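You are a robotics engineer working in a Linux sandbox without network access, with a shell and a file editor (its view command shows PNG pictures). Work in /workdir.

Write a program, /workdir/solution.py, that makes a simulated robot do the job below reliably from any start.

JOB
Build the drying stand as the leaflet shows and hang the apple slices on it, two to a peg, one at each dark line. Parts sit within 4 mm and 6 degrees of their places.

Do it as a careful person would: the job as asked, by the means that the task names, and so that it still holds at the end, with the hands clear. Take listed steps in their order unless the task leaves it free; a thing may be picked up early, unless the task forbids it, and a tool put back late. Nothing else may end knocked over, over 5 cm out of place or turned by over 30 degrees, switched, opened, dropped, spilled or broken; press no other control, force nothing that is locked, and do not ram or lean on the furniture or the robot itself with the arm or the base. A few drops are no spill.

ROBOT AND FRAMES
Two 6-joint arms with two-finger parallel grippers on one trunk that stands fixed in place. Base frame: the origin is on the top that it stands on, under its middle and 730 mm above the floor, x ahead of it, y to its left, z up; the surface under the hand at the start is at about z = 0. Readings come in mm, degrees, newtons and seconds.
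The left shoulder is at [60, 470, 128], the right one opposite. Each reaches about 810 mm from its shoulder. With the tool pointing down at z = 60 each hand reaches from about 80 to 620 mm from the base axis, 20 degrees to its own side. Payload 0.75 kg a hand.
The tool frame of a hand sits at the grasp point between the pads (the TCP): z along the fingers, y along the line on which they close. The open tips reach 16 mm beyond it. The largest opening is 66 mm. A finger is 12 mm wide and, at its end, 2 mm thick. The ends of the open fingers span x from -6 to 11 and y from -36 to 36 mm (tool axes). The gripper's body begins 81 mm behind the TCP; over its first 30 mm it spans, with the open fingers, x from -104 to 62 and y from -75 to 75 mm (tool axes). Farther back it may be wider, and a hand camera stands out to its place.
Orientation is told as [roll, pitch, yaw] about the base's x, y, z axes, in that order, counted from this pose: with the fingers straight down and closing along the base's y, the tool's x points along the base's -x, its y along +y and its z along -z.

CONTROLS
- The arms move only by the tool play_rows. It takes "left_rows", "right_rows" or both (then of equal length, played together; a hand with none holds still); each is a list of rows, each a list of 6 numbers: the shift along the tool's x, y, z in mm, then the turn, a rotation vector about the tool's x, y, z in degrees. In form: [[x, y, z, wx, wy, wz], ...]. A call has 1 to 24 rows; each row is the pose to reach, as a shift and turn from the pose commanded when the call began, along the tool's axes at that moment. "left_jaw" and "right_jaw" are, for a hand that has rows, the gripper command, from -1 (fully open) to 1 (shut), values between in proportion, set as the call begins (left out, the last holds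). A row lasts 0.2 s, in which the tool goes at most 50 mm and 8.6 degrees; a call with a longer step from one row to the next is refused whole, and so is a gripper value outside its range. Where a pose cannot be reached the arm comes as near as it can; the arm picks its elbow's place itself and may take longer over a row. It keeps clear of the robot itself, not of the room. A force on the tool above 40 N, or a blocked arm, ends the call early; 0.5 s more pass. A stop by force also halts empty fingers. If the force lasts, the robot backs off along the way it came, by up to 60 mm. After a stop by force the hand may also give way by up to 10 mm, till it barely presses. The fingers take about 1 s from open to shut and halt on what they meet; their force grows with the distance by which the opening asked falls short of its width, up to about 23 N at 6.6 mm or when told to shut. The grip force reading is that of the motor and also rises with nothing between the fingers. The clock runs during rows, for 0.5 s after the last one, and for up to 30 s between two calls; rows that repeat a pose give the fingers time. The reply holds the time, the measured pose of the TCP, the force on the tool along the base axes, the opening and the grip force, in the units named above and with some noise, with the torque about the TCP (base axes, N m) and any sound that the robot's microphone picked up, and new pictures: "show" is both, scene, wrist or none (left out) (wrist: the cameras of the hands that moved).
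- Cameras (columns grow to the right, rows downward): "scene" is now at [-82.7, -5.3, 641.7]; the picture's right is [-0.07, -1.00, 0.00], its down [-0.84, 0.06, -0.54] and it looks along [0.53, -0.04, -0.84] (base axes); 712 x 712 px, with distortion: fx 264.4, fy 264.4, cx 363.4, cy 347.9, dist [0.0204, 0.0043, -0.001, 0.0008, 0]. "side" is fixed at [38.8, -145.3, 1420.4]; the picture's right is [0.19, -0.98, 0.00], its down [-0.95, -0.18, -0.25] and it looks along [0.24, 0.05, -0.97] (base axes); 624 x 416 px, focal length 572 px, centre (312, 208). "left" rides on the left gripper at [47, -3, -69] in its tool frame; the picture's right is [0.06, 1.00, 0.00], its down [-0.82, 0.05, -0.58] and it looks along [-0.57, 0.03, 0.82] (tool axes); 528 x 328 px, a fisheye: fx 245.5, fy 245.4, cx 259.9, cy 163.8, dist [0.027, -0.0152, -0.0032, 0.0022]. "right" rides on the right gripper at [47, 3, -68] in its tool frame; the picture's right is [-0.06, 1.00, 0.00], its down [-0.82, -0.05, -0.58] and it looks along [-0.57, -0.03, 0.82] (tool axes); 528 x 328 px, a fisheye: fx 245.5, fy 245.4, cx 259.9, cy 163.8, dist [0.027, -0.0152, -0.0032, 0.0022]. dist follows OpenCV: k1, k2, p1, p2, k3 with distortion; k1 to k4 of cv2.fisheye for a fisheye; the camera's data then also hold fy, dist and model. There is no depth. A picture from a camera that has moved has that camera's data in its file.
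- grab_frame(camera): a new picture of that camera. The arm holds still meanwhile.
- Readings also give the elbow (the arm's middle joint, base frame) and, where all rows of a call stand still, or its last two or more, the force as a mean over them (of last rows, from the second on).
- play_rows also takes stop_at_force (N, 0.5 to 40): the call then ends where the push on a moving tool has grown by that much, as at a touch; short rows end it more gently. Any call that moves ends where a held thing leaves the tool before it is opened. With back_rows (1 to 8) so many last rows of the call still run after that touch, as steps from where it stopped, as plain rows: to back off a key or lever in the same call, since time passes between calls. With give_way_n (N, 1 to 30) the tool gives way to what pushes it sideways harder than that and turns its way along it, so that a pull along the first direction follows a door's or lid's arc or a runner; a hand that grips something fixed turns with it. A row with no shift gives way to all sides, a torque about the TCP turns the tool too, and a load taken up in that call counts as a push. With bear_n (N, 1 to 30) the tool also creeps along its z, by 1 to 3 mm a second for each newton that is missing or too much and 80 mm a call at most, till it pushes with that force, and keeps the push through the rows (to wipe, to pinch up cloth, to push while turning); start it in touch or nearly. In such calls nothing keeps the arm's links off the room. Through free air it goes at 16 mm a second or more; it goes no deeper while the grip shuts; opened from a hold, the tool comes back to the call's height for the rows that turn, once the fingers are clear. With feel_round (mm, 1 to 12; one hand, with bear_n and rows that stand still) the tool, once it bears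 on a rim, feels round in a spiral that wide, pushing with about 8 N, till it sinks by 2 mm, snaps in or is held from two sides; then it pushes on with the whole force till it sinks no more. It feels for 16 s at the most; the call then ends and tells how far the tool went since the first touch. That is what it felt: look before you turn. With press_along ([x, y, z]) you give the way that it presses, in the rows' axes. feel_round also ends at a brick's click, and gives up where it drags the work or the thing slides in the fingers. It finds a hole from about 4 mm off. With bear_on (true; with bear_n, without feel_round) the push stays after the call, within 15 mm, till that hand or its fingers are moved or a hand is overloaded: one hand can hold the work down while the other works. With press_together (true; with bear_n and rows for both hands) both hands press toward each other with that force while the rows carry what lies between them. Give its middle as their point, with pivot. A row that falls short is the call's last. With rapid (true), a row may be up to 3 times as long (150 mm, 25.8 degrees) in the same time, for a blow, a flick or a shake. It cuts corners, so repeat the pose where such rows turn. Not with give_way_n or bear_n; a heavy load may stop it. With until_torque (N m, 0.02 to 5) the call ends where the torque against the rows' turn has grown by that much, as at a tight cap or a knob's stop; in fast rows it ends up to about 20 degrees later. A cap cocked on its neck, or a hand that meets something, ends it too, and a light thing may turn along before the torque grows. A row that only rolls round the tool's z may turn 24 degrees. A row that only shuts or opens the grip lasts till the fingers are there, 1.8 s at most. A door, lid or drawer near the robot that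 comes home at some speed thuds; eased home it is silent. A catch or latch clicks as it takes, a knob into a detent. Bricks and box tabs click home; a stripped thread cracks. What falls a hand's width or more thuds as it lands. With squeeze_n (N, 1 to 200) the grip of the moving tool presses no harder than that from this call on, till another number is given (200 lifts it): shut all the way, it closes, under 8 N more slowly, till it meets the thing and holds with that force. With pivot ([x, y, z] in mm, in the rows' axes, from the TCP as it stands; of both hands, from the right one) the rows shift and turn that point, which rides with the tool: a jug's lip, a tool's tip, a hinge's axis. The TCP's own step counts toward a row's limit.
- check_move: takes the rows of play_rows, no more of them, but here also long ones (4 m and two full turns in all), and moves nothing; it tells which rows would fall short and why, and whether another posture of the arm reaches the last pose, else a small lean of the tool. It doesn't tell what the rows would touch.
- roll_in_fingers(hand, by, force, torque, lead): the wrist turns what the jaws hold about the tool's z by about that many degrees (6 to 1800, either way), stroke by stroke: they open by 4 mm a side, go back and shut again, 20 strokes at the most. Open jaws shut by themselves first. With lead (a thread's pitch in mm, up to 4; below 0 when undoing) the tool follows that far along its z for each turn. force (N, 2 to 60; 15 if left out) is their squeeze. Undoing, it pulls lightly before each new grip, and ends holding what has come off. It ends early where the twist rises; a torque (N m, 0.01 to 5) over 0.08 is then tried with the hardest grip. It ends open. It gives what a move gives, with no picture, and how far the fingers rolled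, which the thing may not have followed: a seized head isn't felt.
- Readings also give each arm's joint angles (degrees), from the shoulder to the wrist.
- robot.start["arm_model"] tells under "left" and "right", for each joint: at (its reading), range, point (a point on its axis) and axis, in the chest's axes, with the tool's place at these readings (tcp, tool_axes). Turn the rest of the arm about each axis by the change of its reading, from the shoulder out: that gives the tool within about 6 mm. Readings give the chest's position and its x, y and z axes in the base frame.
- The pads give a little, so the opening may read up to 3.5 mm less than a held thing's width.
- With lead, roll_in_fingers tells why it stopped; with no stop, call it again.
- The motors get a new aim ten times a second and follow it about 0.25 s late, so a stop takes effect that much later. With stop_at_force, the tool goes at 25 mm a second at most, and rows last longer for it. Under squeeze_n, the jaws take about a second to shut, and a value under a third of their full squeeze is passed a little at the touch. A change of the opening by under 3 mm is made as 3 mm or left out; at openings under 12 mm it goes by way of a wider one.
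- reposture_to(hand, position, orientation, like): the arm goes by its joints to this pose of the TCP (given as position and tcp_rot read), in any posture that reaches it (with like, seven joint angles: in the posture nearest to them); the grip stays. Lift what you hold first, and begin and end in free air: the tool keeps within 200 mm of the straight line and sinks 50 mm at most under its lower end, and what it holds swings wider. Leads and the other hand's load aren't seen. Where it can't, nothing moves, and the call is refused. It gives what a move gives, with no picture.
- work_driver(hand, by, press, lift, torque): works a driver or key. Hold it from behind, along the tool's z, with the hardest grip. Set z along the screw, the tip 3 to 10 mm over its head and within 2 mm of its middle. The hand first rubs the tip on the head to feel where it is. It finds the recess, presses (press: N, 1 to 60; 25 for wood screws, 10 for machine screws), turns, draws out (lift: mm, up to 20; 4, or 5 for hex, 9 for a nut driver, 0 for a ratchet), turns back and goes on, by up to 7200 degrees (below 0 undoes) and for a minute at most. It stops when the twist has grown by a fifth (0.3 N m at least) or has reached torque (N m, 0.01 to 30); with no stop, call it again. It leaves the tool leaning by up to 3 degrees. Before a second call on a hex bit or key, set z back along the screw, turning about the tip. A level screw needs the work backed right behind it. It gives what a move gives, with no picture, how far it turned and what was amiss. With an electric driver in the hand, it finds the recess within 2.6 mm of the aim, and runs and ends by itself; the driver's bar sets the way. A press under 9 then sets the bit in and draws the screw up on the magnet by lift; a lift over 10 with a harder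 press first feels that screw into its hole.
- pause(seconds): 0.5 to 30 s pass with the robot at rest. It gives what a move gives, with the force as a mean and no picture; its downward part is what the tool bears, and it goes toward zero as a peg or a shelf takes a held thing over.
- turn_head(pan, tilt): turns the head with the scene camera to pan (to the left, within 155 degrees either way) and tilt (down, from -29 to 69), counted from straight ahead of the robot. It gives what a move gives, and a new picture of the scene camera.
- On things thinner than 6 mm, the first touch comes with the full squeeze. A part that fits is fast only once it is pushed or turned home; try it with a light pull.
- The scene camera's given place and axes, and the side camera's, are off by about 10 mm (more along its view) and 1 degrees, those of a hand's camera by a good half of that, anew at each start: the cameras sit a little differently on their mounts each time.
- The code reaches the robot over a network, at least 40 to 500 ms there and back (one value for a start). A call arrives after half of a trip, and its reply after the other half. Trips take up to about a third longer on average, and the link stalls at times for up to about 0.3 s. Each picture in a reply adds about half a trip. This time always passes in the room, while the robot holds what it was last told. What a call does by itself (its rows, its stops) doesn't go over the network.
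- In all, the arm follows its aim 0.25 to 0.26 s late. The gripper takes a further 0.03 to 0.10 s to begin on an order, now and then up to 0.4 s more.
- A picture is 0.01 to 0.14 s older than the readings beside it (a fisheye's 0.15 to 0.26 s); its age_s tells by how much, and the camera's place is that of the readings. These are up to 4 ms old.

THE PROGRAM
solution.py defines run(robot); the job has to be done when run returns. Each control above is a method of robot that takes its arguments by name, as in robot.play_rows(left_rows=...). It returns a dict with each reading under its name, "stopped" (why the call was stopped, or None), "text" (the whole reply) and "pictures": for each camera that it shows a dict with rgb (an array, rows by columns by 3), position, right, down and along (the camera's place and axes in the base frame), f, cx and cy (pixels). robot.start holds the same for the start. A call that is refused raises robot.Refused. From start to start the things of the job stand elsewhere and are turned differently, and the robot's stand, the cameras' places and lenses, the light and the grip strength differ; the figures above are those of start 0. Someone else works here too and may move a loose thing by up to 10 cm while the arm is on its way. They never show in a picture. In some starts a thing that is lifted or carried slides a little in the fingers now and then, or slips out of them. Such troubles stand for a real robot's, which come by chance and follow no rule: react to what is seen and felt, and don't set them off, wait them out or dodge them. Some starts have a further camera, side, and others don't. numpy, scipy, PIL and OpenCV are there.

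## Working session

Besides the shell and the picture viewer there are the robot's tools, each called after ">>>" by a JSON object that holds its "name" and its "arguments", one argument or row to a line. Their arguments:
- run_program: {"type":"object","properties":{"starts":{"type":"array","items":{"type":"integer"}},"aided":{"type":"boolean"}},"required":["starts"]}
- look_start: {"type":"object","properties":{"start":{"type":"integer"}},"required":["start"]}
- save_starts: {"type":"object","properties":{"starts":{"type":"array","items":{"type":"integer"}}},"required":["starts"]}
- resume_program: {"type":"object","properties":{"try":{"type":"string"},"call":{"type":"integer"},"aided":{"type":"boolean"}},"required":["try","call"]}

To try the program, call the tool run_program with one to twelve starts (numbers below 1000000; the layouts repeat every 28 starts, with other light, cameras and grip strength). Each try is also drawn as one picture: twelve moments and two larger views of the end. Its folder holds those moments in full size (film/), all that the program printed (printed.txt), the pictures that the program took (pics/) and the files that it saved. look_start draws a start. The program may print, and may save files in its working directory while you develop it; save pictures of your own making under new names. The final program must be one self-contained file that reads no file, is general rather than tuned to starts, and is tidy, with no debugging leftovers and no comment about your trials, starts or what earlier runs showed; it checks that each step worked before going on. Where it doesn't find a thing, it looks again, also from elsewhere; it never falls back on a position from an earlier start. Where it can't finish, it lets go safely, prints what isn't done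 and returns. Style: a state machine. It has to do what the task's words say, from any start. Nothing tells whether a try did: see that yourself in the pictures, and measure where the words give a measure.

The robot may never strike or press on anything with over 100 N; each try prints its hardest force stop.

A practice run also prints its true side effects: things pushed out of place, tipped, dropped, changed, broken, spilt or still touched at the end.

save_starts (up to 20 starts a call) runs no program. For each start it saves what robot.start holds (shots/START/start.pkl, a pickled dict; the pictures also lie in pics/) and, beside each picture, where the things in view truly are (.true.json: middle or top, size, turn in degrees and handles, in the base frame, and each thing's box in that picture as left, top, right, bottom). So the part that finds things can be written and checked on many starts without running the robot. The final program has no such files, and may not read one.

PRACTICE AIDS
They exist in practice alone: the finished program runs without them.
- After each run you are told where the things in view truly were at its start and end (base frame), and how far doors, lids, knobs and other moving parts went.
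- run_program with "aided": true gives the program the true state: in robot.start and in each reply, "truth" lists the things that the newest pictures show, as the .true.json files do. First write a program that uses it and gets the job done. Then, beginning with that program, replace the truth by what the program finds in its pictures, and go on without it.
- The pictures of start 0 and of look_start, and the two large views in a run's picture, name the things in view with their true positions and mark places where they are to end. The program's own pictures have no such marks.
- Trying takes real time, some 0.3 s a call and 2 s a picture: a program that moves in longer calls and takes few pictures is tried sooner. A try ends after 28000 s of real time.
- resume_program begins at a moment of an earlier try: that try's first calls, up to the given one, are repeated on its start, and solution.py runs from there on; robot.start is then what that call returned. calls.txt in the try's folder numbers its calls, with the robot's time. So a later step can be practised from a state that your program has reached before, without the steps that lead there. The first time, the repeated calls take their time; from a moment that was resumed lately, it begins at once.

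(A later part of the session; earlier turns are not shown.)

```bash
cd /workdir; cat src/d_world.py src/e_search.py
```

```text
from c_vision import *

# ---------------------------------------------------------------- what is known of the room

STRAY = spread(0.6, 0.15)
ARM_ERROR = np.r_[np.array([1, 1, 1, 1.3, 1.6, 2]) * DEG, np.full(12, 0.4 * DEG), np.full(6, 0.3),
                  1, 1, 1, np.full(3, 0.3 * DEG), np.sqrt(np.diag(STRAY))]
MODEL_ERROR = spread(0.08, 0.06)
IN_PLACE = 0.55


class World:
    """A Kalman filter over the arms' errors and the poses of cameras and things, each on its parent."""

    def __init__(self):
        self.cov, self.slot = np.zeros((0, 0)), {}
        self.parent, self.seat = {}, {}
        self.head, self.table, self.joints, self.opening = np.eye(4), None, {}, {}
        self.error = {hand: np.zeros(len(ARM_ERROR)) for hand in HANDS}
        for hand in HANDS:
            self.reset(hand, np.diag(ARM_ERROR ** 2))

    def reset(self, name, cov):
        if name not in self.slot:
            self.slot[name] = slice(len(self.cov), len(self.cov) + len(cov))
            self.cov = np.pad(self.cov, (0, len(cov)))
        slot = self.slot[name]
        self.cov[slot] = self.cov[:, slot] = 0
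        self.cov[slot, slot] = cov

    def put(self, name, parent, seat, cov):
        """Takes it that a thing sits so on its parent (None for the table)."""
        self.parent[name], self.seat[name] = parent, seat
        self.reset(name, cov)

    def loosen(self, name, cov):
        end = self.slot[name].stop
        self.cov[end - 6:end, end - 6:end] += cov

    def children(self, name):
        return [child for child in self.things() if self.parent[child] == name]

    def family(self, name):
        return [name] + [member for child in self.children(name) for member in self.family(child)]

    def things(self):
        return [name for name in self.seat if kind_of(name) in SHAPES]

    def read_joints(self, hand, joints):
        """The arm's unmodelled error fades, and a new one grows, as it moves on."""
        if hand in self.joints:
            distance, angle = gap(forward(hand, self.joints[hand]), forward(hand, joints))
            kept, end = np.exp(-(distance + 3.5 * angle) / 150), self.slot[hand].stop
            self.error[hand] = np.r_[self.error[hand][:-6], kept * self.error[hand][-6:]]
            self.cov[end - 6:end] *= kept
            self.cov[:, end - 6:end] *= kept
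            self.loosen(hand, (1 - kept ** 2) * STRAY)
        self.joints[hand] = joints

    @staticmethod
    def error_terms(hand, joints):
        return np.hstack([np.diag(term) for term in (np.ones(6), np.sin(joints), np.cos(joints), sag(hand, joints))])

    def true_tool(self, hand, joints):
        """Where the tool truly is when the joints read so."""
        error, stand = self.error[hand], shift(*SHOULDER[hand])
        tool = forward(hand, joints + self.error_terms(hand, joints) @ error[:-12])
        return stand @ twist(error[-12:-6]) @ inverse(stand) @ tool @ twist(error[-6:])

    def joints_for(self, hand, tool):
        """What the joints must read for the tool to be truly there."""
        joints = solve(hand, tool)
        for _ in range(4):
            step = np.linalg.solve(jacobian(hand, joints) + 1e-9 * np.eye(6),
                                   untwist(inverse(self.true_tool(hand, joints)) @ tool))
            joints = joints + np.clip(step, -0.3, 0.3)
        return joints

    def pose(self, name):
        if name in HANDS:
            return self.true_tool(name, self.joints[name])
        if name in (None, "head"):
            return self.head if name else np.eye(4)
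        return self.pose(self.parent[name]) @ self.seat[name]

    def poses(self, names):
        known = {}

        def pose(name):
            if name not in known:
                known[name] = pose(self.parent[name]) @ self.seat[name] if name in self.seat else self.pose(name)
            return known[name]

        return [pose(name) for name in names]

    def sensitivity(self, name):
        """The twist of a pose, in its own frame, for each error of the filter."""
        if name in self.seat:
            matrix = adjoint(inverse(self.seat[name])) @ self.sensitivity(self.parent[name])
            matrix[:, self.slot[name]] = np.eye(6)
            return matrix
        matrix = np.zeros((6, len(self.cov)))
        if name in HANDS:
            joints = self.joints[name]
            stand = inverse(forward(name, joints)) @ shift(*SHOULDER[name])
            matrix[:, self.slot[name]] = np.c_[jacobian(name, joints) @ self.error_terms(name, joints),
                                               adjoint(stand), np.eye(6)]
        return matrix

    def relative_sensitivity(self, names, base):
        own, (base_pose, *poses) = self.sensitivity(base), self.poses([base] + names)
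        return np.concatenate([self.sensitivity(name) - adjoint(inverse(pose) @ base_pose) @ own
                               for name, pose in zip(names, poses)])

    def doubt(self, name, base, point=(0, 0, 0)):
        """Standard deviations of a thing's point and of its turn (degrees) in its own axes, as seen from base."""
        matrix = adjoint(shift(*np.negative(point))) @ self.relative_sensitivity([name], base)
        return np.sqrt(np.diag(matrix @ self.cov @ matrix.T)) / np.repeat([1, DEG], 3)

    def state(self):
        return dict(self.parent), dict(self.seat), dict(self.error), dict(self.slot), self.cov.copy()

    def restore(self, state):
        *tables, cov = state
        self.parent, self.seat, self.error, self.slot = map(dict, tables)
        self.cov = cov.copy()

    def correct(self, state, change):
        _, seats, errors, _, _ = state
        self.seat = {name: seat @ twist(change[self.slot[name]]) for name, seat in seats.items()}
        self.error = {hand: error + change[self.slot[hand]] for hand, error in errors.items()}

    def arm_bodies(self, hand):
        tool = self.pose(hand)
        frames = links(hand, solve(hand, tool))
        return [(gripper_shape(round(self.opening[hand])), tool), (UPPER_ARM_SHAPE, frames[1]), (FOREARM_SHAPE, frames[2])]

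    def bodies(self, camera, names):
        """Shapes and poses in the camera's frame: first those named, then all that may hide them."""
        names = names + [name for name in self.things() if name not in names]
        eye, *poses = self.poses([camera] + names)
        bodies = [(open_fingers_shape(self.opening[name]) if name in HANDS else SHAPES[kind_of(name)], pose)
                  for name, pose in zip(names, poses)]
        bodies += [body for hand in self.joints if hand != self.parent[camera] for body in self.arm_bodies(hand)]
        return [(shape, inverse(eye) @ pose) for shape, pose in bodies]

    def match(self, camera, picture, names, least=IN_PLACE):
        """Fits the things to the picture and learns from those that show where they should.

        Returns, for each thing with enough of its edges in view, the share of them that was found.
        """
        start, count = self.state(), len(names)
        matrix = self.relative_sensitivity(names, camera)
        prior = matrix @ self.cov @ matrix.T + np.kron(np.eye(count), MODEL_ERROR)
        edges = Edges(picture, self.bodies(camera, names), count)
        if len(edges.body) < 8:
            return {}
        firmness = np.linalg.inv(prior)
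        gain = self.cov @ matrix.T @ firmness
        change, support, trusted = gain @ edges.search(np.linalg.cholesky(prior)), {}, np.ones(count)
        for reach in (5, 3, 2, 2):
            self.correct(start, change)
            edges = Edges(picture, self.bodies(camera, names), count)
            if len(edges.body) < 8:
                self.restore(start)
                return {}
            offset, strength = edges.measure(reach)
            worth = np.minimum(strength / 25, 1) ** 2 * np.where(edges.crowded(), 0.1, 1) / 0.5 ** 2
            so_far, residual = matrix @ change, offset
            for _ in range(4):
                weight = worth * trusted[edges.body] / (1 + (residual / (0.3 * reach)) ** 2) ** 1.5
                normal, right = edges.information(offset, weight, count)
                twists = np.linalg.solve(normal + firmness, right + normal @ so_far)
                residual = offset - (edges.across * (twists - so_far).reshape(count, 6)[edges.body]).sum(1)
            change = gain @ twists
            if reach == 2:
                due = np.bincount(edges.body, np.clip(edges.contrast / 0.35, 0.1, 1), count)
                close = abs(residual) < np.maximum(1.2, 0.55 * picture.focal[0] / edges.range)
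                found = np.clip(edges.contrast / 0.35, 0.1, 1) * close * (strength > 10)
                share = np.bincount(edges.body, found, count) / np.maximum(due, 1e-6)
                trusted = (share >= least) * trusted
                support = {name: share[i] for i, name in enumerate(names) if due[i] >= 6}
        self.correct(start, change)
        self.cov = self.cov - gain @ (prior - np.linalg.inv(normal + firmness)) @ gain.T
        self.cov = (self.cov + self.cov.T) / 2
        return support

    def choose(self, camera, picture, name, parent, seats, cov):
        """Tries a thing, with all that it bears, on each of these seats and keeps the best fit."""
        start, best = self.state(), (-1, None, {})
        for seat in seats:
            self.restore(start)
            self.put(name, parent, seat, cov)
            support = self.match(camera, picture, self.family(name), 0.3)
            best = max(best, (sum(support.values()), self.state(), support), key=lambda entry: entry[0])
        self.restore(best[1])
        return best[2]
from d_world import *

# ---------------------------------------------------------------- finding things afresh

MORE_TINTS = ((BLUE, (-0.3, 0.36, 0.05)), (PEEL, (0.9, -0.15, -0.05)), (BLACK, (-0.04, 0.12, -0.12)))
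LOOKALIKES = {WOOD: (SHADE, FLESH), FLESH: (PEEL, WOOD), BLUE: (FLESH, PEEL), BROWN: (WOOD, SHADE)}


def lying(kind, *attitudes):
    """For each attitude, the pose in which a thing rests on the table, with its middle over the origin."""
    corners = [carry(attitude, SHAPES[kind].bounds) for attitude in attitudes]
    return [shift(*-np.r_[ends.mean(0)[:2], ends[:, Z].min()]) @ attitude for ends, attitude in zip(corners, attitudes)]


UPRIGHT, ON_SIDE, ON_END = np.eye(4), turn(X, np.pi / 2), turn(Y, np.pi / 2)
LYING = {"mast": lying("mast", UPRIGHT, ON_SIDE, ON_END), "bar": lying("bar", UPRIGHT, ON_SIDE),
         "slice": lying("slice", ON_SIDE), **{kind: lying(kind, UPRIGHT) for kind in ("peg", "foot", "rest", "rack")}}


class Search:
    """Finds things anywhere in a picture by their colours; what is known already is blanked out."""

    def __init__(self, picture, eye):
        self.picture, self.eye = picture, eye
        tints = picture.tints(0.6)
        table = np.linalg.norm((tints - TINTS[TABLE])[..., :2], axis=-1) < 0.15
        tints = tints + TINTS[TABLE] - np.median(tints[table] if table.any() else TINTS[:1], 0)
        colours, samples = zip(*enumerate(TINTS), *MORE_TINTS)
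        self.colours = np.array(colours)[np.argmin([((tints - np.float32(s)) ** 2).sum(-1) for s in samples], 0)]
        self.open = picture.hidden == 0

    def pixels(self, points):
        return self.picture.pixels(carry(inverse(self.eye), points))

    def on_level(self, pixels, height):
        rays = self.picture.rays(pixels) @ self.eye[:3, :3].T
        return self.eye[:3, 3] + rays * ((height - self.eye[Z, 3]) / np.minimum(rays[:, Z], -0.05))[:, None]

    def patch(self, colour, least):
        """Where the larger patches of a colour would lie on the table."""
        mask = cv2.morphologyEx(((self.colours == colour) & self.open).astype(np.uint8), cv2.MORPH_OPEN, np.ones((7, 7)))
        _, labels, stats, _ = cv2.connectedComponentsWithStats(mask)
        areas = stats[:, cv2.CC_STAT_AREA] * (np.arange(len(stats)) > 0)
        rows, columns = np.nonzero((areas > max(200, least * areas.max()))[labels])
        return self.on_level(np.c_[columns, rows], 0)[:, :2].astype(np.float32)

    def table_outline(self):
        """The corners of the table top, as far as the picture shows it."""
        return cv2.boxPoints(cv2.minAreaRect(self.patch(TABLE, 0.05)))

    def leaflet(self):
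        """The leaflet's pose, from the long edge of its white face that is nearest to the camera."""
        spots = self.patch(WHITE, 0.3)
        if not len(spots):
            return None
        corners = cv2.approxPolyDP(cv2.convexHull(spots), 8, True)[:, 0]
        a, b = max(zip(corners, np.roll(corners, -1, 0)), key=lambda ends: ends[0][Y] - ends[1][Y])
        half = SHAPES["leaflet"].bounds[1]
        return shift(*b) @ turn(Z, np.arctan2(*(b - a)[::-1])) @ shift(-half[X], half[Y])

    def keep_to(self, outline):
        rows, columns = np.mgrid[:self.open.shape[0]:4, :self.open.shape[1]:4]
        spots = self.on_level(np.c_[columns.ravel(), rows.ravel()], 0)
        inside = (inside_outline(outline, spots) > 15).reshape(rows.shape).astype(np.uint8)
        self.open &= cv2.resize(inside, self.open.shape[::-1]) > 0

    def blank(self, world, names, kind=None):
        """Blanks out known things; with a kind, only those whose colour could be taken for its own."""
        mask, alike = np.zeros(self.open.shape, np.uint8), LOOKALIKES[SHAPES[kind].colour] if kind else ()
        for name, pose in zip(names, world.poses(names)):
            shape = SHAPES[kind_of(name)]
            if not kind or shape.colour in (SHAPES[kind].colour, *alike):
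                for box in shape.hull:
                    corners = self.pixels(carry(pose, list(itertools.product(*box.T))))
                    cv2.fillConvexPoly(mask, cv2.convexHull(np.clip(corners, -3000, 3000).round().astype(np.int32)), 1)
        self.open &= cv2.dilate(mask, np.ones((3, 3))) == 0

    def odds(self, colour):
        """For each pixel, from -1 to 1: how much it speaks for a thing of this colour there."""
        odds = (((self.colours == colour) + np.float32(0.6) * np.isin(self.colours, LOOKALIKES[colour])) * self.open
                - (self.colours == TABLE) * (self.picture.hidden == 0))
        return np.pad(odds[1:-1, 1:-1], 1)


def find(searches, kind, ways, count=1):
    """The best poses for a thing that lies on the table in one of these ways, shifted and turned on it."""
    shape, first, found = SHAPES[kind], searches[0], []
    rows, columns = np.nonzero((first.colours == shape.colour) & first.open)
    maps = [search.odds(shape.colour) for search in searches]
    for lying in ways if len(rows) > 10 else ():
        points = carry(lying, np.r_[shape.filling(80), RANDOM.choice(shape.points, 80)])
        yaws, shown = RANDOM.uniform(-np.pi, np.pi, 5000), RANDOM.choice(points, 5000)
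        seeds = first.on_level(RANDOM.choice(np.c_[columns, rows], 5000), shown[:, Z])
        tries = np.c_[(seeds - carry(turn(Z, yaws), shown[:, None])[:, 0])[:, :2], yaws * shape.size]
        for scale in (25, 15, 10, 6, 3, 2, 1):
            poses = shift(tries[:, X], tries[:, Y]) @ turn(Z, tries[:, 2] / shape.size)
            score = sum(sample(cv2.GaussianBlur(odds, (0, 0), 0.6 + 0.1 * scale), search.pixels(carry(poses, points))).mean(1)
                        for search, odds in zip(searches, maps))
            best = distinct(tries[:, :2], score, 1.5 * scale if scale > 1 else 25, 25)
            tries = np.r_[tries[best], np.repeat(tries[best], 30, 0) + RANDOM.normal(0, scale, (30 * len(best), 3))]
        found += [(score[i], poses[i] @ lying) for i in best[:count]]
    return [pose for _, pose in sorted(found, key=lambda entry: -entry[0])[:count]]


def distinct(places, scores, apart, count):
    """The numbers of the best scores whose places lie apart from each other."""
    chosen, scores = [], scores.copy()
    while len(chosen) < count and scores.max() > -np.inf:
        chosen.append(scores.argmax())
        scores[np.linalg.norm(places - places[chosen[-1]], axis=1) < apart] = -np.inf
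    return chosen


def inside_outline(outline, points):
    """How far points lie inside each side of a convex outline, at the least."""
    sides = unit(np.roll(outline, 1, 0) - outline) @ np.array([[0, 1.0], [-1, 0]])
    sides *= np.sign(((outline.mean(0) - outline) * sides).sum(1))[:, None]
    return ((points[..., None, :2] - outline) * sides).sum(-1).min(-1)
```

```bash
cd /workdir; cat src/b_shapes.py
```

```text
from a_geometry import *

# ---------------------------------------------------------------- the shapes of the things

TABLE, WOOD, SHADE, BROWN, FLESH, PEEL, BLUE, WHITE, BLACK = range(9)
# For each colour: log(red / green), log(blue / green), and 0.4 log(brightness / the table's).
TINTS = np.array([(-0.27, -0.02, 0), (0.21, -0.44, 0.2), (0.25, -0.45, -0.2), (0.5, -0.68, 0), (0.03, -0.33, 0.16),
                  (0.7, -0.4, 0), (-0.5, 0.65, -0.25), (0, 0, 0.36), (0, 0, -0.36)], np.float32)

BOARD_TOP, SOCKET_TOP, SOCKET_Y = 25, 58, 55
MAST_HEIGHT, FORK_FLOOR = 145, 115
HOLES = (-125, -45, 45, 125)
PEG_RADIUS, PEG_LENGTH, TENON, DARK_LINES = 5.5, 112, 22, (36, 82)
SLICE_RADIUS, CORE_RADIUS, SLICE_HALF = 31.2, 11.3, 4
REST_SLOTS = (-63, -21, 21, 63)
RACK_SLOTS = tuple(itertools.product((-40, 40), (-66, -22, 22, 66)))


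class Shape:
    """A thing's solids, and points along the edges that a picture may show of them.

    A point with a radius stands for a rounded edge or a rod, whose outline depends on the view.
    A point with an inward direction borders a patch of its own colour; one with an outward direction
    shows from that side only. Rods and rings lie along y.
    """

    def __init__(self, colour):
        self.colour = colour
        self.boxes, self.rods, self.pieces = [], [], []
        self.edge(np.zeros((0, 3)), 0)

    def box(self, x, y, z):
        self.boxes.append(np.array([sorted(x), sorted(y), sorted(z)], float).T)

    def edge(self, points, along, colour=None, inward=0, radius=0, slope=0, outward=0):
        ones, threes = np.ones(len(points), int), np.ones((len(points), 3))
        self.pieces.append((points, along * threes, (colour or self.colour) * ones, inward * threes,
                            radius * ones, slope * ones, outward * threes, len(self.pieces) * ones))

    def line(self, a, b, **details):
        a, b = np.array(a, float), np.array(b, float)
        length = np.linalg.norm(b - a)
        steps = np.linspace(1.5, length - 1.5, max(1, int(length / 1.5) - 1))
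        self.edge(a + steps[:, None] * unit(b - a), unit(b - a), **details)

    def rectangle(self, x, y, z, hollow=False):
        corners = np.array([(x[0], y[0], z), (x[1], y[0], z), (x[1], y[1], z), (x[0], y[1], z)])
        for a, b in zip(corners, np.roll(corners, 1, 0)):
            self.line(a, b, **(dict(colour=SHADE, inward=unit(corners.mean(0) - (a + b) / 2)) if hollow else {}))

    def posts(self, x, y, z):
        for at in itertools.product(x, y):
            self.line((*at, z[0]), (*at, z[1]))

    def rounded_box(self, x, y, z, radius):
        self.box(*[(low + 0.3 * radius, high - 0.3 * radius) for low, high in (x, y, z)])
        low, high = np.array([x, y, z], float).T + [[radius], [-radius]]
        for axis, signs in itertools.product(range(3), itertools.product((-1, 1), repeat=2)):
            outward = np.insert(signs, axis, 0)
            self.line(np.where(outward > 0, high, low), np.where(outward < 0, low, high),
                      radius=radius, outward=outward)

    def ring(self, middle, radius, hollow=False, **details):
        angles = np.linspace(0, 2 * np.pi, max(20, int(radius * 5)), endpoint=False)
        spokes = np.c_[np.cos(angles), 0 * angles, np.sin(angles)]
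        self.edge(middle + radius * spokes, np.cross(spokes, (0, 1, 0)),
                  **(dict(colour=SHADE, inward=-spokes) if hollow else details))

    def band(self, y, half, radius, colour):
        for side in (-1, 1):
            self.ring((0, y + side * half, 0), radius, colour=colour, inward=(0, -side, 0))

    def flanks(self, y, radii, colour=None):
        share = np.linspace(0, 1, max(3, int((y[1] - y[0]) / 1.5) + 1))[1:-1]
        points = np.outer(y[0] + share * (y[1] - y[0]), (0, 1, 0))
        for side in (1, -1):
            self.edge(points, (0, 1, 0), colour, radius=side * (radii[0] + share * (radii[1] - radii[0])),
                      slope=(radii[1] - radii[0]) / (y[1] - y[0]))

    def finish(self):
        (self.points, self.along, self.colours, self.inward, self.radius, self.slope, self.outward,
         self.piece) = [np.concatenate(column) for column in zip(*self.pieces)]
        self.boxes = np.array(self.boxes).reshape(-1, 2, 3)
        rods = [[(-r, y0, -r), (r, y1, r)] for y0, y1, r, _ in self.rods]
        self.hull = np.concatenate([self.boxes, np.array(rods, float).reshape(-1, 2, 3)])
        spots = np.r_[self.hull.reshape(-1, 3), self.points]
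        self.bounds = np.array([spots.min(0), spots.max(0)])
        self.middle, self.size = self.bounds.mean(0), np.linalg.norm(np.ptp(self.bounds, axis=0)) / 2
        return self

    def distance(self, points):
        """How far points lie outside the solids; below zero inside."""
        points = points[..., None, :]
        beyond = [np.maximum(self.boxes[:, 0] - points, points - self.boxes[:, 1])]
        for y0, y1, radius, core in self.rods:
            spoke = np.hypot(points[..., X], points[..., Z])
            beyond.append(np.stack([np.maximum(spoke - radius, core - spoke if core else -radius),
                                    np.maximum(y0 - points[..., Y], points[..., Y] - y1), 0 * spoke - radius], -1))
        beyond = np.concatenate(beyond, -2)
        return (np.linalg.norm(np.maximum(beyond, 0), axis=-1) + np.minimum(beyond.max(-1), 0)).min(-1)

    def filling(self, count):
        """Points spread at random through the solids."""
        points = RANDOM.uniform(*self.bounds, (30 * count, 3))
        return points[self.distance(points) < 0][:count]

    def outline(self, eye):
        """The edge points and their directions as seen from the eye, and which of them apply."""
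        points, along = self.points.copy(), self.along.copy()
        valid = ~self.outward.any(1) | ((unit(eye - points) * self.outward).sum(1) > 0.2)
        curved = self.radius != 0
        radius, slope, outward = self.radius[curved], self.slope[curved], self.outward[curved]
        sight = eye - points[curved]
        ahead = (sight * along[curved]).sum(1)
        sight -= ahead[:, None] * along[curved]
        cosine = (abs(radius) + slope * ahead) / (np.linalg.norm(sight, axis=1) + 1e-9)
        side = np.cross(along[curved], unit(sight))
        side *= np.sign(np.where(outward.any(1), (side * outward).sum(1), radius))[:, None]
        normal = unit(sight) * cosine[:, None] + side * np.sqrt(np.maximum(1 - cosine ** 2, 0))[:, None]
        valid[curved] = (abs(cosine) < 1) & (normal * outward >= 0).all(1)
        points[curved] += abs(radius)[:, None] * normal
        along[curved] += slope[:, None] * normal
        return points, along, valid

    def cast(self, eye, rays, shrink=0):
        """How far each ray from the eye goes till it meets a solid."""
        rays = np.where(abs(rays) < 1e-9, 1e-9, rays)
        a = (self.boxes[:, 0] + shrink - eye) / rays[:, None]
        b = (self.boxes[:, 1] - shrink - eye) / rays[:, None]
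        enter, leave = np.minimum(a, b).max(2), np.maximum(a, b).min(2)
        depth = np.where((enter < leave) & (enter > 0), enter, np.inf).min(1, initial=np.inf)
        square = rays[:, X] ** 2 + rays[:, Z] ** 2
        nearest = -(eye[X] * rays[:, X] + eye[Z] * rays[:, Z]) / square
        miss = eye[X] ** 2 + eye[Z] ** 2 - nearest ** 2 * square
        for y0, y1, radius, core in self.rods:
            a, b = (y0 + shrink - eye[Y]) / rays[:, Y], (y1 - shrink - eye[Y]) / rays[:, Y]
            half = np.sqrt(np.maximum((radius - shrink) ** 2 - miss, 0) / square)
            enter = np.maximum(np.minimum(a, b), nearest - half)
            leave = np.minimum(np.maximum(a, b), nearest + half)
            if core:
                half = np.sqrt(np.maximum((core + shrink) ** 2 - miss, 0) / square)
                enter = np.where(abs(enter - nearest) < half, nearest + half, enter)
            depth = np.minimum(depth, np.where((enter < leave) & (enter > 0), enter, np.inf))
        return depth


def foot_shape():
    """The origin is under the board's middle; the pegs will point to -y."""
    shape = Shape(WOOD)
    shape.rounded_box((-160, 160), (-85, 85), (0, BOARD_TOP), 5.6)
    shape.box((-150, 150), (-75, 75), (0, BOARD_TOP))
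    x, y, z = (-22.4, 22.4), (SOCKET_Y - 28.4, SOCKET_Y + 28.4), (BOARD_TOP, SOCKET_TOP)
    for side in (-1, 1):
        for chamfer in (0, 1.8):
            height = (BOARD_TOP, SOCKET_TOP - 2 + chamfer / 0.9)
            shape.box((side * (12.4 + chamfer), side * 22.4), y, height)
            shape.box(x, (SOCKET_Y + side * (18.4 + chamfer), SOCKET_Y + side * 28.4), height)
    shape.rectangle(x, y, SOCKET_TOP)
    shape.posts(x, y, z)
    shape.rectangle((-14.2, 14.2), (SOCKET_Y - 20.2, SOCKET_Y + 20.2), SOCKET_TOP)
    shape.rectangle((-12.4, 12.4), (SOCKET_Y - 18.4, SOCKET_Y + 18.4), SOCKET_TOP - 2, hollow=True)
    return shape.finish()


def mast_shape():
    """The origin is under the mast; the fork is open along x."""
    shape, x, y, chamfer = Shape(WOOD), (-12, 12), (-18, 18), MAST_HEIGHT - 3
    shape.box(x, y, (0, FORK_FLOOR))
    shape.rectangle(x, y, 0)
    shape.posts(x, y, (0, chamfer))
    shape.posts(x, (-7.4, 7.4), (FORK_FLOOR, chamfer))
    for side in (-1, 1):
        shape.box(x, (side * 7.4, side * 18), (FORK_FLOOR - 1, chamfer))
        shape.box((-10.9, 10.9), (side * 8.8, side * 18), (FORK_FLOOR - 1, MAST_HEIGHT))
        shape.rectangle((-10.9, 10.9), (side * 8.8, side * 18), MAST_HEIGHT)
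        shape.line((side * 12, -7.4, FORK_FLOOR), (side * 12, 7.4, FORK_FLOOR))
    return shape.finish()


def bar_shape():
    """The origin is in the middle of the waist; the holes run along y."""
    shape, y, z = Shape(WOOD), (-12, 12), (-15, 15)
    shape.box((-14, 14), (-7, 7), z)
    for side in (-1, 1):
        shape.box((side * 12.5, side * 150), y, z)
        shape.posts((side * 12.5, side * 150), y, z)
        for height in z:
            shape.line((-12.5, side * 7, height), (12.5, side * 7, height))
            shape.line((side * 150, -12, height), (side * 150, 12, height))
            for face in (-1, 1):
                shape.line((side * 12.5, face * 12, height), (side * 150, face * 12, height))
                shape.line((side * 12.5, face * 7, height), (side * 12.5, face * 12, height))
        for x in HOLES:
            shape.ring((x, side * 12, 0), 4.1, hollow=True)
    return shape.finish()


def peg_shape():
    """The origin is in the shoulder; the tenon points to +y."""
    shape = Shape(WOOD)
    shape.rods = [(5 - PEG_LENGTH, 0, PEG_RADIUS, 0), (-PEG_LENGTH, 0, 3, 0), (-1, TENON - 3, 4, 0), (0, TENON, 2, 0)]
    shape.flanks((-PEG_LENGTH, 5 - PEG_LENGTH), (3, PEG_RADIUS))
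    shape.flanks((5 - PEG_LENGTH, 0), (PEG_RADIUS, PEG_RADIUS))
    shape.flanks((0, TENON - 3), (4, 4))
    shape.flanks((TENON - 3, TENON), (4, 2))
    for y, radius in ((-PEG_LENGTH, 3), (0, PEG_RADIUS), (TENON, 2)):
        shape.ring((0, y, 0), radius)
    for line in DARK_LINES:
        shape.band(-line, 0.9, PEG_RADIUS, SHADE)
    return shape.finish()


def slice_shape():
    shape = Shape(FLESH)
    shape.rods = [(-SLICE_HALF, SLICE_HALF, SLICE_RADIUS, CORE_RADIUS)]
    shape.flanks((-SLICE_HALF, SLICE_HALF), (SLICE_RADIUS, SLICE_RADIUS), PEEL)
    shape.band(0, 2.75, SLICE_RADIUS, PEEL)
    for side in (-1, 1):
        for radius in (SLICE_RADIUS, CORE_RADIUS):
            shape.ring((0, side * SLICE_HALF, 0), radius, outward=(0, side, 0))
    return shape.finish()


def rest_shape():
    """The pegs lie along y."""
    shape = Shape(BROWN)
    shape.rounded_box((-85, 85), (-50, 50), (0, 7.7), 2)
    ends = [-85] + [x + side * 7.3 for x in REST_SLOTS for side in (-1, 1)] + [85]
    for rail in ((-44.5, -34.4), (34.4, 44.5)):
        shape.box((-85, 85), rail, (0, 21))
        for tooth in zip(ends[::2], ends[1::2]):
            shape.box(tooth, rail, (16, 28))
            shape.rectangle(tooth, rail, 28)
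    return shape.finish()


def rack_shape():
    """The slices face along y."""
    shape = Shape(BLUE)
    shape.rounded_box((-80, 80), (-85, 85), (0, 7), 1.5)
    for x, y in RACK_SLOTS:
        for side in (-1, 1):
            shape.box((x - 32.5, x + 32.5), (y + side * 5, y + side * 8), (0, 24))
    return shape.finish()


def leaflet_shape():
    """A tent whose ridge runs along x."""
    shape = Shape(WHITE)
    for level in range(10):
        half = 96.5 * (1 - level / 10)
        shape.box((-210, 210), (-half, half), (26.5 * level, 26.5 * (level + 1)))
    shape.rectangle((-210, 210), (-96.5, 96.5), 0)
    for x, y in itertools.product((-210, 210), (-96.5, 96.5)):
        shape.line((x, y, 0), (x, 0, 265))
    return shape.finish()


SHAPES = {"foot": foot_shape(), "mast": mast_shape(), "bar": bar_shape(), "peg": peg_shape(),
          "slice": slice_shape(), "rest": rest_shape(), "rack": rack_shape(), "leaflet": leaflet_shape()}

# Each edge of a finger: its two ends, and the way from it into the finger.
FINGER_EDGES = np.array([
    [(-2.3, 0.3, 12.2), (-20.7, 5.45, -38.8), (0, 1, 0)], [(14.5, 15.2, -13.3), (8.85, 3.1, 14.8), (-1, 0, 0)],
    [(6.9, 4.8, -25.3), (10.0, 6.5, -41.9), (1, 0, 0)], [(10.5, 6.55, -43.4), (15.8, 7.2, -49.1), (1, 0, 1)],
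    [(12.2, 7.8, -55.9), (5.8, 7.6, -56.0), (0, 0, -1)]])
FINGER_HIDES = np.array([
    [(-30, 8, -65), (-5, 0, 14), (5.5, -0.3, 17), (8.5, 2.2, 17), (20, 27, -40), (20, 70, -55), (-30, 70, -75)],
    [(-30, 8, -65), (21, 6, -42), (24, 6, -45), (24, 27, -45), (24, 70, -55), (0, 70, -75), (-30, 70, -75)]])


def on_finger(points, side, opening):
    """Points of a finger, told from its inner face, in the tool's frame."""
    return (np.asarray(points, float) + (0, opening / 2, 0)) * (1, side, 1)


def open_fingers_shape(opening):
    shape = Shape(TABLE)
    for side, (a, b, inward) in itertools.product((-1, 1), FINGER_EDGES):
        shape.line(*on_finger((a, b), side, opening), colour=BLACK, inward=inward * (1, side, 1))
    return shape.finish()


def finger_section(depth):
    """The span in x and in y of a finger, so far behind its tip."""
    return (-5 - 0.3 * depth, 7 + 0.2 * depth), (0.1 * depth, 2 + 0.43 * depth)


@functools.lru_cache(None)
def gripper_shape(opening):
    shape, depths = Shape(BLACK), (0, 6, 14, 24, 36, 52, 72, 90)
    for side, (near, far) in itertools.product((-1, 1), zip(depths, depths[1:])):
        x, y = finger_section(min(far, 72))
        shape.box((x[0], x[1] + 12 * (far == 72)), side * (opening / 2 + np.array([0.1 * near, y[1]])), (16 - near, 16 - far))
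    shape.box((-33, 33), (-78, 78), (-104, -72))
    shape.box((-115, 66), (-24, 24), (-145, -92))
    shape.box((33, 66), (-16, 16), (-95, -62))
    shape.box((-40, 40), (-40, 40), (-235, -100))
    return shape.finish()


def block_shape(*boxes):
    shape = Shape(BLACK)
    for box in boxes:
        shape.box(*box)
    return shape.finish()


UPPER_ARM_SHAPE = block_shape(((-35, 35), (-45, 45), (0, 340)), ((0, 95), (-45, 45), (250, 345)))
FOREARM_SHAPE = block_shape(((-40, 320), (-38, 38), (-38, 38)))
TRUNK_SHAPE = block_shape(((-60, 35), (-40, 40), (0, 200)), ((-130, 10), (-45, 45), (200, 560)),
                          *[((-140, 150), (y - 100, y + 100), (0, 25)) for y in (-470, 470)],
                          *[((-10, 130), (y - 70, y + 70), (0, 170)) for y in (-470, 470)])


def kind_of(name):
    return name.rstrip("0123456789")
```

```bash
cd /workdir; cat src/f_plan.py src/g_arms.py
```

```text
from e_search import *

# ---------------------------------------------------------------- planning moves

ROOMY = 40
TRAVEL_MARGIN = 22
JOINT_LEVERS = np.array([500, 500, 400, 150, 200, 100])
BODY_BALLS = np.array([(x, y, -88, 22) for x in (-15, 15) for y in (-60, -30, 0, 30, 60)]
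                      + [(-5, 0, -120, 38), (0, 0, -160, 46), (0, 0, -200, 48), (-90, 0, -118, 34),
                         (-50, 0, -125, 25), (52, 0, -78, 19), (42, 0, -100, 24)], float)
LINK_BALLS = {1: np.array([(0, 0, z, 50) for z in (215, 290)], float),
              2: np.array([(x, 0, 0, 50) for x in (0, 60, 120, 180, 240)], float)}


def gripper_balls(opening):
    """Balls (x, y, z, radius) that fill the gripper."""
    balls = [(22, 17, -52, 12)]
    for depth in (1.5, 7, 15, 26, 41, 59, 76):
        (x0, x1), y = finger_section(depth)
        radius = np.ptp(y) / 2
        balls += [(x, np.mean(y), 16 - depth, radius) for x in np.linspace(x0 + radius, x1 - radius, 3)]
    balls = np.array(balls) + (0, opening / 2, 0, 0)
    return np.r_[balls, balls * (1, -1, 1, 1), BODY_BALLS]


def load_balls(shape, seat):
    """Balls that cover a held thing."""
    size = np.ptp(shape.bounds, axis=0)
    counts = np.ceil(size / max(size.min(), 12) - 0.3).astype(int)
    cells = (np.array(list(np.ndindex(*counts))) + 0.5) * size / counts + shape.bounds[0]
    return np.c_[carry(seat, cells), np.full(len(cells), 0.7 * (size / counts).max())]


class Space:
    """The free room of one arm, with its fingers opened so far and with what it holds."""

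    def __init__(self, world, hand, opening, ignore=(), other_arm=True):
        self.hand, self.wall = hand, np.inf if world.table is None else np.sort(world.table[:, X])[2:].mean()
        held = world.children(hand)
        self.balls = np.concatenate([gripper_balls(opening)] + [
            load_balls(SHAPES[kind_of(name)], world.seat[name]) for name in held if name not in ignore])
        names = [name for name in world.things() if name not in held and name not in ignore]
        self.bodies = [(SHAPES[kind_of(name)], pose) for name, pose in zip(names, world.poses(names))]
        self.bodies += [(TRUNK_SHAPE, np.eye(4))] + (world.arm_bodies(OTHER[hand]) if other_arm else [])

    def clearance(self, joints):
        """For each posture: the least distance to anything, ROOMY at the most."""
        frames = links(self.hand, joints)
        parts = [(frames[-1], self.balls)] + [(frames[link], balls) for link, balls in LINK_BALLS.items()]
        centres = np.concatenate([carry(pose, balls[:, :3]) for pose, balls in parts], -2)
        radii = np.concatenate([balls[:, 3] for _, balls in parts]) + 0 * centres[..., Z]
        free = np.minimum(np.minimum(centres[..., Z], self.wall - centres[..., X]) - radii, ROOMY)
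        for shape, pose in self.bodies:
            local = carry(inverse(pose), centres)
            near = np.maximum(shape.bounds[0] - local, local - shape.bounds[1]).max(-1) < radii + free
            free[near] = np.minimum(free[near], shape.distance(local[near]) - radii[near])
        return free.min(-1)

    def route(self, start, goal):
        """Postures from start to goal with free straight ways between them; None if there are none."""
        ends = np.array([start, goal])
        slack = np.minimum(self.clearance(ends), TRAVEL_MARGIN) - 2
        tools = forward(self.hand, ends)
        raised = solve(self.hand, np.concatenate([shift(z=np.array([40, 90, 160])) @ tools[:, None],
                                                  tools[:, None] @ shift(z=np.array([-40, -90]))], 1)).reshape(-1, 6)
        for count, widening in ((0, 0.15), (60, 0.15), (300, 0.1), (300, 0.02)):
            blend = start + RANDOM.uniform(0, 1, (count, 1)) * (goal - start)
            nodes = np.r_[raised, blend + RANDOM.normal((0, -15, 0, 0, 0, 0), (20, 20, 20, 15, 20, 30), (count, 6)) * DEG]
            nodes = np.r_[ends, nodes[(leeway(nodes) > 0) & (self.clearance(nodes) > TRAVEL_MARGIN)]]
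            costs, proved = 30 + np.linalg.norm((nodes[:, None] - nodes) * JOINT_LEVERS, axis=-1), set()
            for _ in range(150):
                lengths, before = dijkstra(costs, indices=0, return_predecessors=True)
                if np.isinf(lengths[1]):
                    break
                chain = [1]
                while chain[0]:
                    chain.insert(0, before[chain[0]])
                for a, b in set(zip(chain, chain[1:])) - proved:
                    if not self.passable(nodes[a], nodes[b], ends, slack, widening):
                        costs[a, b] = np.inf
                        break
                    proved.add((a, b))
                else:
                    return nodes[chain]
        return None

    def passable(self, a, b, ends, slack, widening):
        """The margin may be smaller only near the ends of the whole route."""
        way = np.linspace(a, b, int(np.linalg.norm((b - a) * JOINT_LEVERS) / 12) + 2)
        from_ends = np.linalg.norm((way[:, None] - ends) * JOINT_LEVERS, axis=-1)
        return (self.clearance(way) >= np.minimum((slack + widening * from_ends).min(1), TRAVEL_MARGIN)).all()
from f_plan import *

# ---------------------------------------------------------------- moving and looking

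FRICTION = np.array([0.3, 0.5, 0.38, 0.16, 0.12, 0.3]) * DEG
STILL = 0.12 / JOINT_LEVERS
OPEN = 66
CAMERA_MOUNT = spread((3.6, 3.6, 6.5), 0.4)
HEAD_MOUNT = spread((7, 7, 12), 0.8)


class Trouble(Exception):
    """A step did not go as planned."""


def read_tool(reply, hand):
    rotation = Rotation.from_euler("xyz", reply[hand + "_tcp_rot"], degrees=True).as_matrix()
    return frame(rotation, reply[hand + "_position"]) @ TOOL_DOWN


class Drive:
    """Learns how far each soft joint stays off its command: by a bias, and by friction against its way."""

    def __init__(self, hand):
        self.hand, self.command, self.aim, self.way = hand, None, None, np.zeros(6)
        self.play = np.c_[np.zeros(6), FRICTION]
        self.cov = np.tile(np.diag([0.3, 0.08]) ** 2 * DEG ** 2, (6, 1, 1))

    def command_for(self, joints, way):
        return joints - sag(self.hand, joints) - self.play[:, 0] + way * self.play[:, 1]

    def learn(self, before, after, moving):
        travel = abs(after - before) + 0.3 * np.linalg.norm(after - before)
        self.cov += np.diag([1, 0.03]) * (0.025 * DEG + 0.3 * DEG * np.sqrt(np.minimum(travel, 0.5)))[:, None, None] ** 2
        rows = np.c_[np.ones(6), -self.way]
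        surprise = self.command_for(after, self.way) - self.command
        lever = np.einsum("jab,jb->ja", self.cov, rows)
        gain = moving[:, None] * lever / ((lever * rows).sum(1) + (0.08 * DEG) ** 2)[:, None]
        self.play += gain * surprise[:, None]
        self.play[:, 1] = np.clip(self.play[:, 1], 0.2 * FRICTION, 3 * FRICTION)
        self.cov -= gain[:, :, None] * lever[:, None]


class Body:
    """The robot's arms, grippers and cameras, in terms of where the tools truly are."""

    def __init__(self, robot, world):
        self.robot, self.world = robot, world
        self.drives = {hand: Drive(hand) for hand in HANDS}
        self.read(robot.start)

    def read(self, reply):
        self.reply = reply
        for hand in HANDS:
            self.world.read_joints(hand, solve(hand, read_tool(reply, hand)))
            self.world.opening[hand] = reply[hand + "_grip_width"]

    def anchor(self, hand, joints):
        """Commands a posture outright, so that the command is known again."""
        drive = self.drives[hand]
        command = drive.command_for(joints, 0)
        tool = forward(hand, command)
        angles = Rotation.from_matrix((tool @ TOOL_DOWN)[:3, :3]).as_euler("xyz", degrees=True)
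        self.read(self.robot.reposture_to(hand=hand, position=tool[:3, 3].tolist(), orientation=angles.tolist(),
                                          like=np.insert(command * MIRROR[hand] / DEG, 2, 0).tolist()))
        drive.command, drive.aim, drive.way = command, joints, np.zeros(6)

    def play(self, hand, commands, **options):
        drive = self.drives[hand]
        for first in range(0, len(commands), 24):
            part = np.array(commands[first:first + 24])
            rows = [untwist(step) / np.repeat([1, DEG], 3) for step in inverse(forward(hand, drive.command)) @ forward(hand, part)]
            self.read(self.robot.play_rows(**{hand + "_rows": np.array(rows).tolist()},
                                           **(options if first + 24 >= len(commands) else {})))
            drive.command = part[-1]
            if self.reply["stopped"] or "out of reach" in self.reply["text"]:
                drive.command = None
                raise Trouble(f"the {hand} arm was stopped: {self.reply['stopped'] or 'out of reach'}")

    def follow(self, hand, postures, speed, free=True, **options):
        """Moves through postures, as the joints should read them, by at most speed mm in a row.

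        A free move starts from where the arm is and teaches its drive; one in contact goes on from the last aim.
        """
        drive = self.drives[hand]
        if drive.command is None:
            self.anchor(hand, self.world.joints[hand])
        before = self.world.joints[hand]
        commands, moving = [drive.command], np.zeros(6, bool)
        for last, joints in zip([before if free else drive.aim, *postures], postures):
            if leeway(joints) < min(-2.5, leeway(last) - 0.5):
                raise Trouble(f"the {hand} arm can't reach there")
            moving |= abs(joints - last) > STILL
            drive.way = np.where(abs(joints - last) > STILL, np.sign(joints - last), drive.way * moving)
            commands.append(drive.command_for(joints, drive.way))
        drive.aim = postures[-1]
        self.play(hand, paced(hand, np.array(commands), speed) + [commands[-1]] * 2, **options)
        if free:
            drive.learn(before, self.world.joints[hand], moving)

    def slide(self, hand, tool, speed=12, free=True, **options):
        """Moves the tool straight to a pose."""
        start = self.world.true_tool(hand, self.world.joints[hand] if free else self.drives[hand].aim)
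        self.follow(hand, [self.world.joints_for(hand, pose) for pose in between(start, tool)], speed, free, **options)

    def settle(self, hand, tool, spot=np.eye(4), within=(0.7, 0.7, 1.2)):
        """Slides to a pose and corrects what the soft joints leave, till a spot of the tool is within so many mm."""
        for attempt in range(10):
            miss = untwist(inverse(tool @ spot) @ self.world.pose(hand) @ spot)
            if max(np.linalg.norm(miss[:3] / within), np.linalg.norm(miss[3:]) / (0.6 * DEG)) < 1 + attempt / 10:
                break
            self.slide(hand, tool)

    def travel(self, hand, tool, ignore=(), **options):
        """Moves the tool to a pose on a way that keeps clear of everything."""
        world = self.world
        space = Space(world, hand, world.opening[hand], ignore)
        route = space.route(solve(hand, world.pose(hand)), solve(hand, tool))
        if route is None:
            raise Trouble(f"the {hand} arm finds no free way")
        way = np.concatenate([np.linspace(a, b, int(abs(b - a).max() / 0.15) + 2)[1:] for a, b in zip(route, route[1:])])
        self.follow(hand, [world.joints_for(hand, pose) for pose in forward(hand, way)],
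                    28 if world.children(hand) else 40, **options)

    def relax(self, hand):
        """Takes the pull off the joints, so that the arm stays where it is."""
        self.drives[hand].aim = self.world.joints[hand]
        self.follow(hand, [self.world.joints[hand]], 12, False)

    def grip(self, hand, opening, squeeze=200):
        self.play(hand, [self.drives[hand].command] * 5, squeeze_n=squeeze, **{hand + "_jaw": max(1 - 2 * opening / OPEN, -1)})

    def picture(self, camera):
        """A picture from the head, or from a hand that stands still."""
        if camera == "scene":
            picture = Picture(self.robot.grab_frame(camera=camera)["pictures"][camera])
            self.world.head = picture.pose
            return picture
        hand = self.world.parent[camera]
        self.play(hand, [self.drives[hand].command], show="wrist")
        picture = Picture(self.reply["pictures"][hand])
        picture.hide_fingers(inverse(self.world.seat[camera]), self.world.opening[hand])
        return picture


def paced(hand, commands, speed):
    """Rows along a path of commands that start and end gently."""
    tools = forward(hand, commands)
    steps = [max(distance, 6.5 * angle, 1e-6) for distance, angle in map(gap, tools, tools[1:])]
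    along = np.r_[0, np.cumsum(np.maximum(steps, abs(np.diff(commands, axis=0)).max(1) * 200))]
    count = int(np.ceil(along[-1] / speed)) + 2 * (along[-1] > 2 * speed)
    strides = np.minimum(np.minimum(np.arange(1, count + 1), np.arange(count, 0, -1)) / 3, 1)
    marks = np.cumsum(strides) / strides.sum() * along[-1]
    return list(np.stack([np.interp(marks, along, column) for column in commands.T], 1))
```

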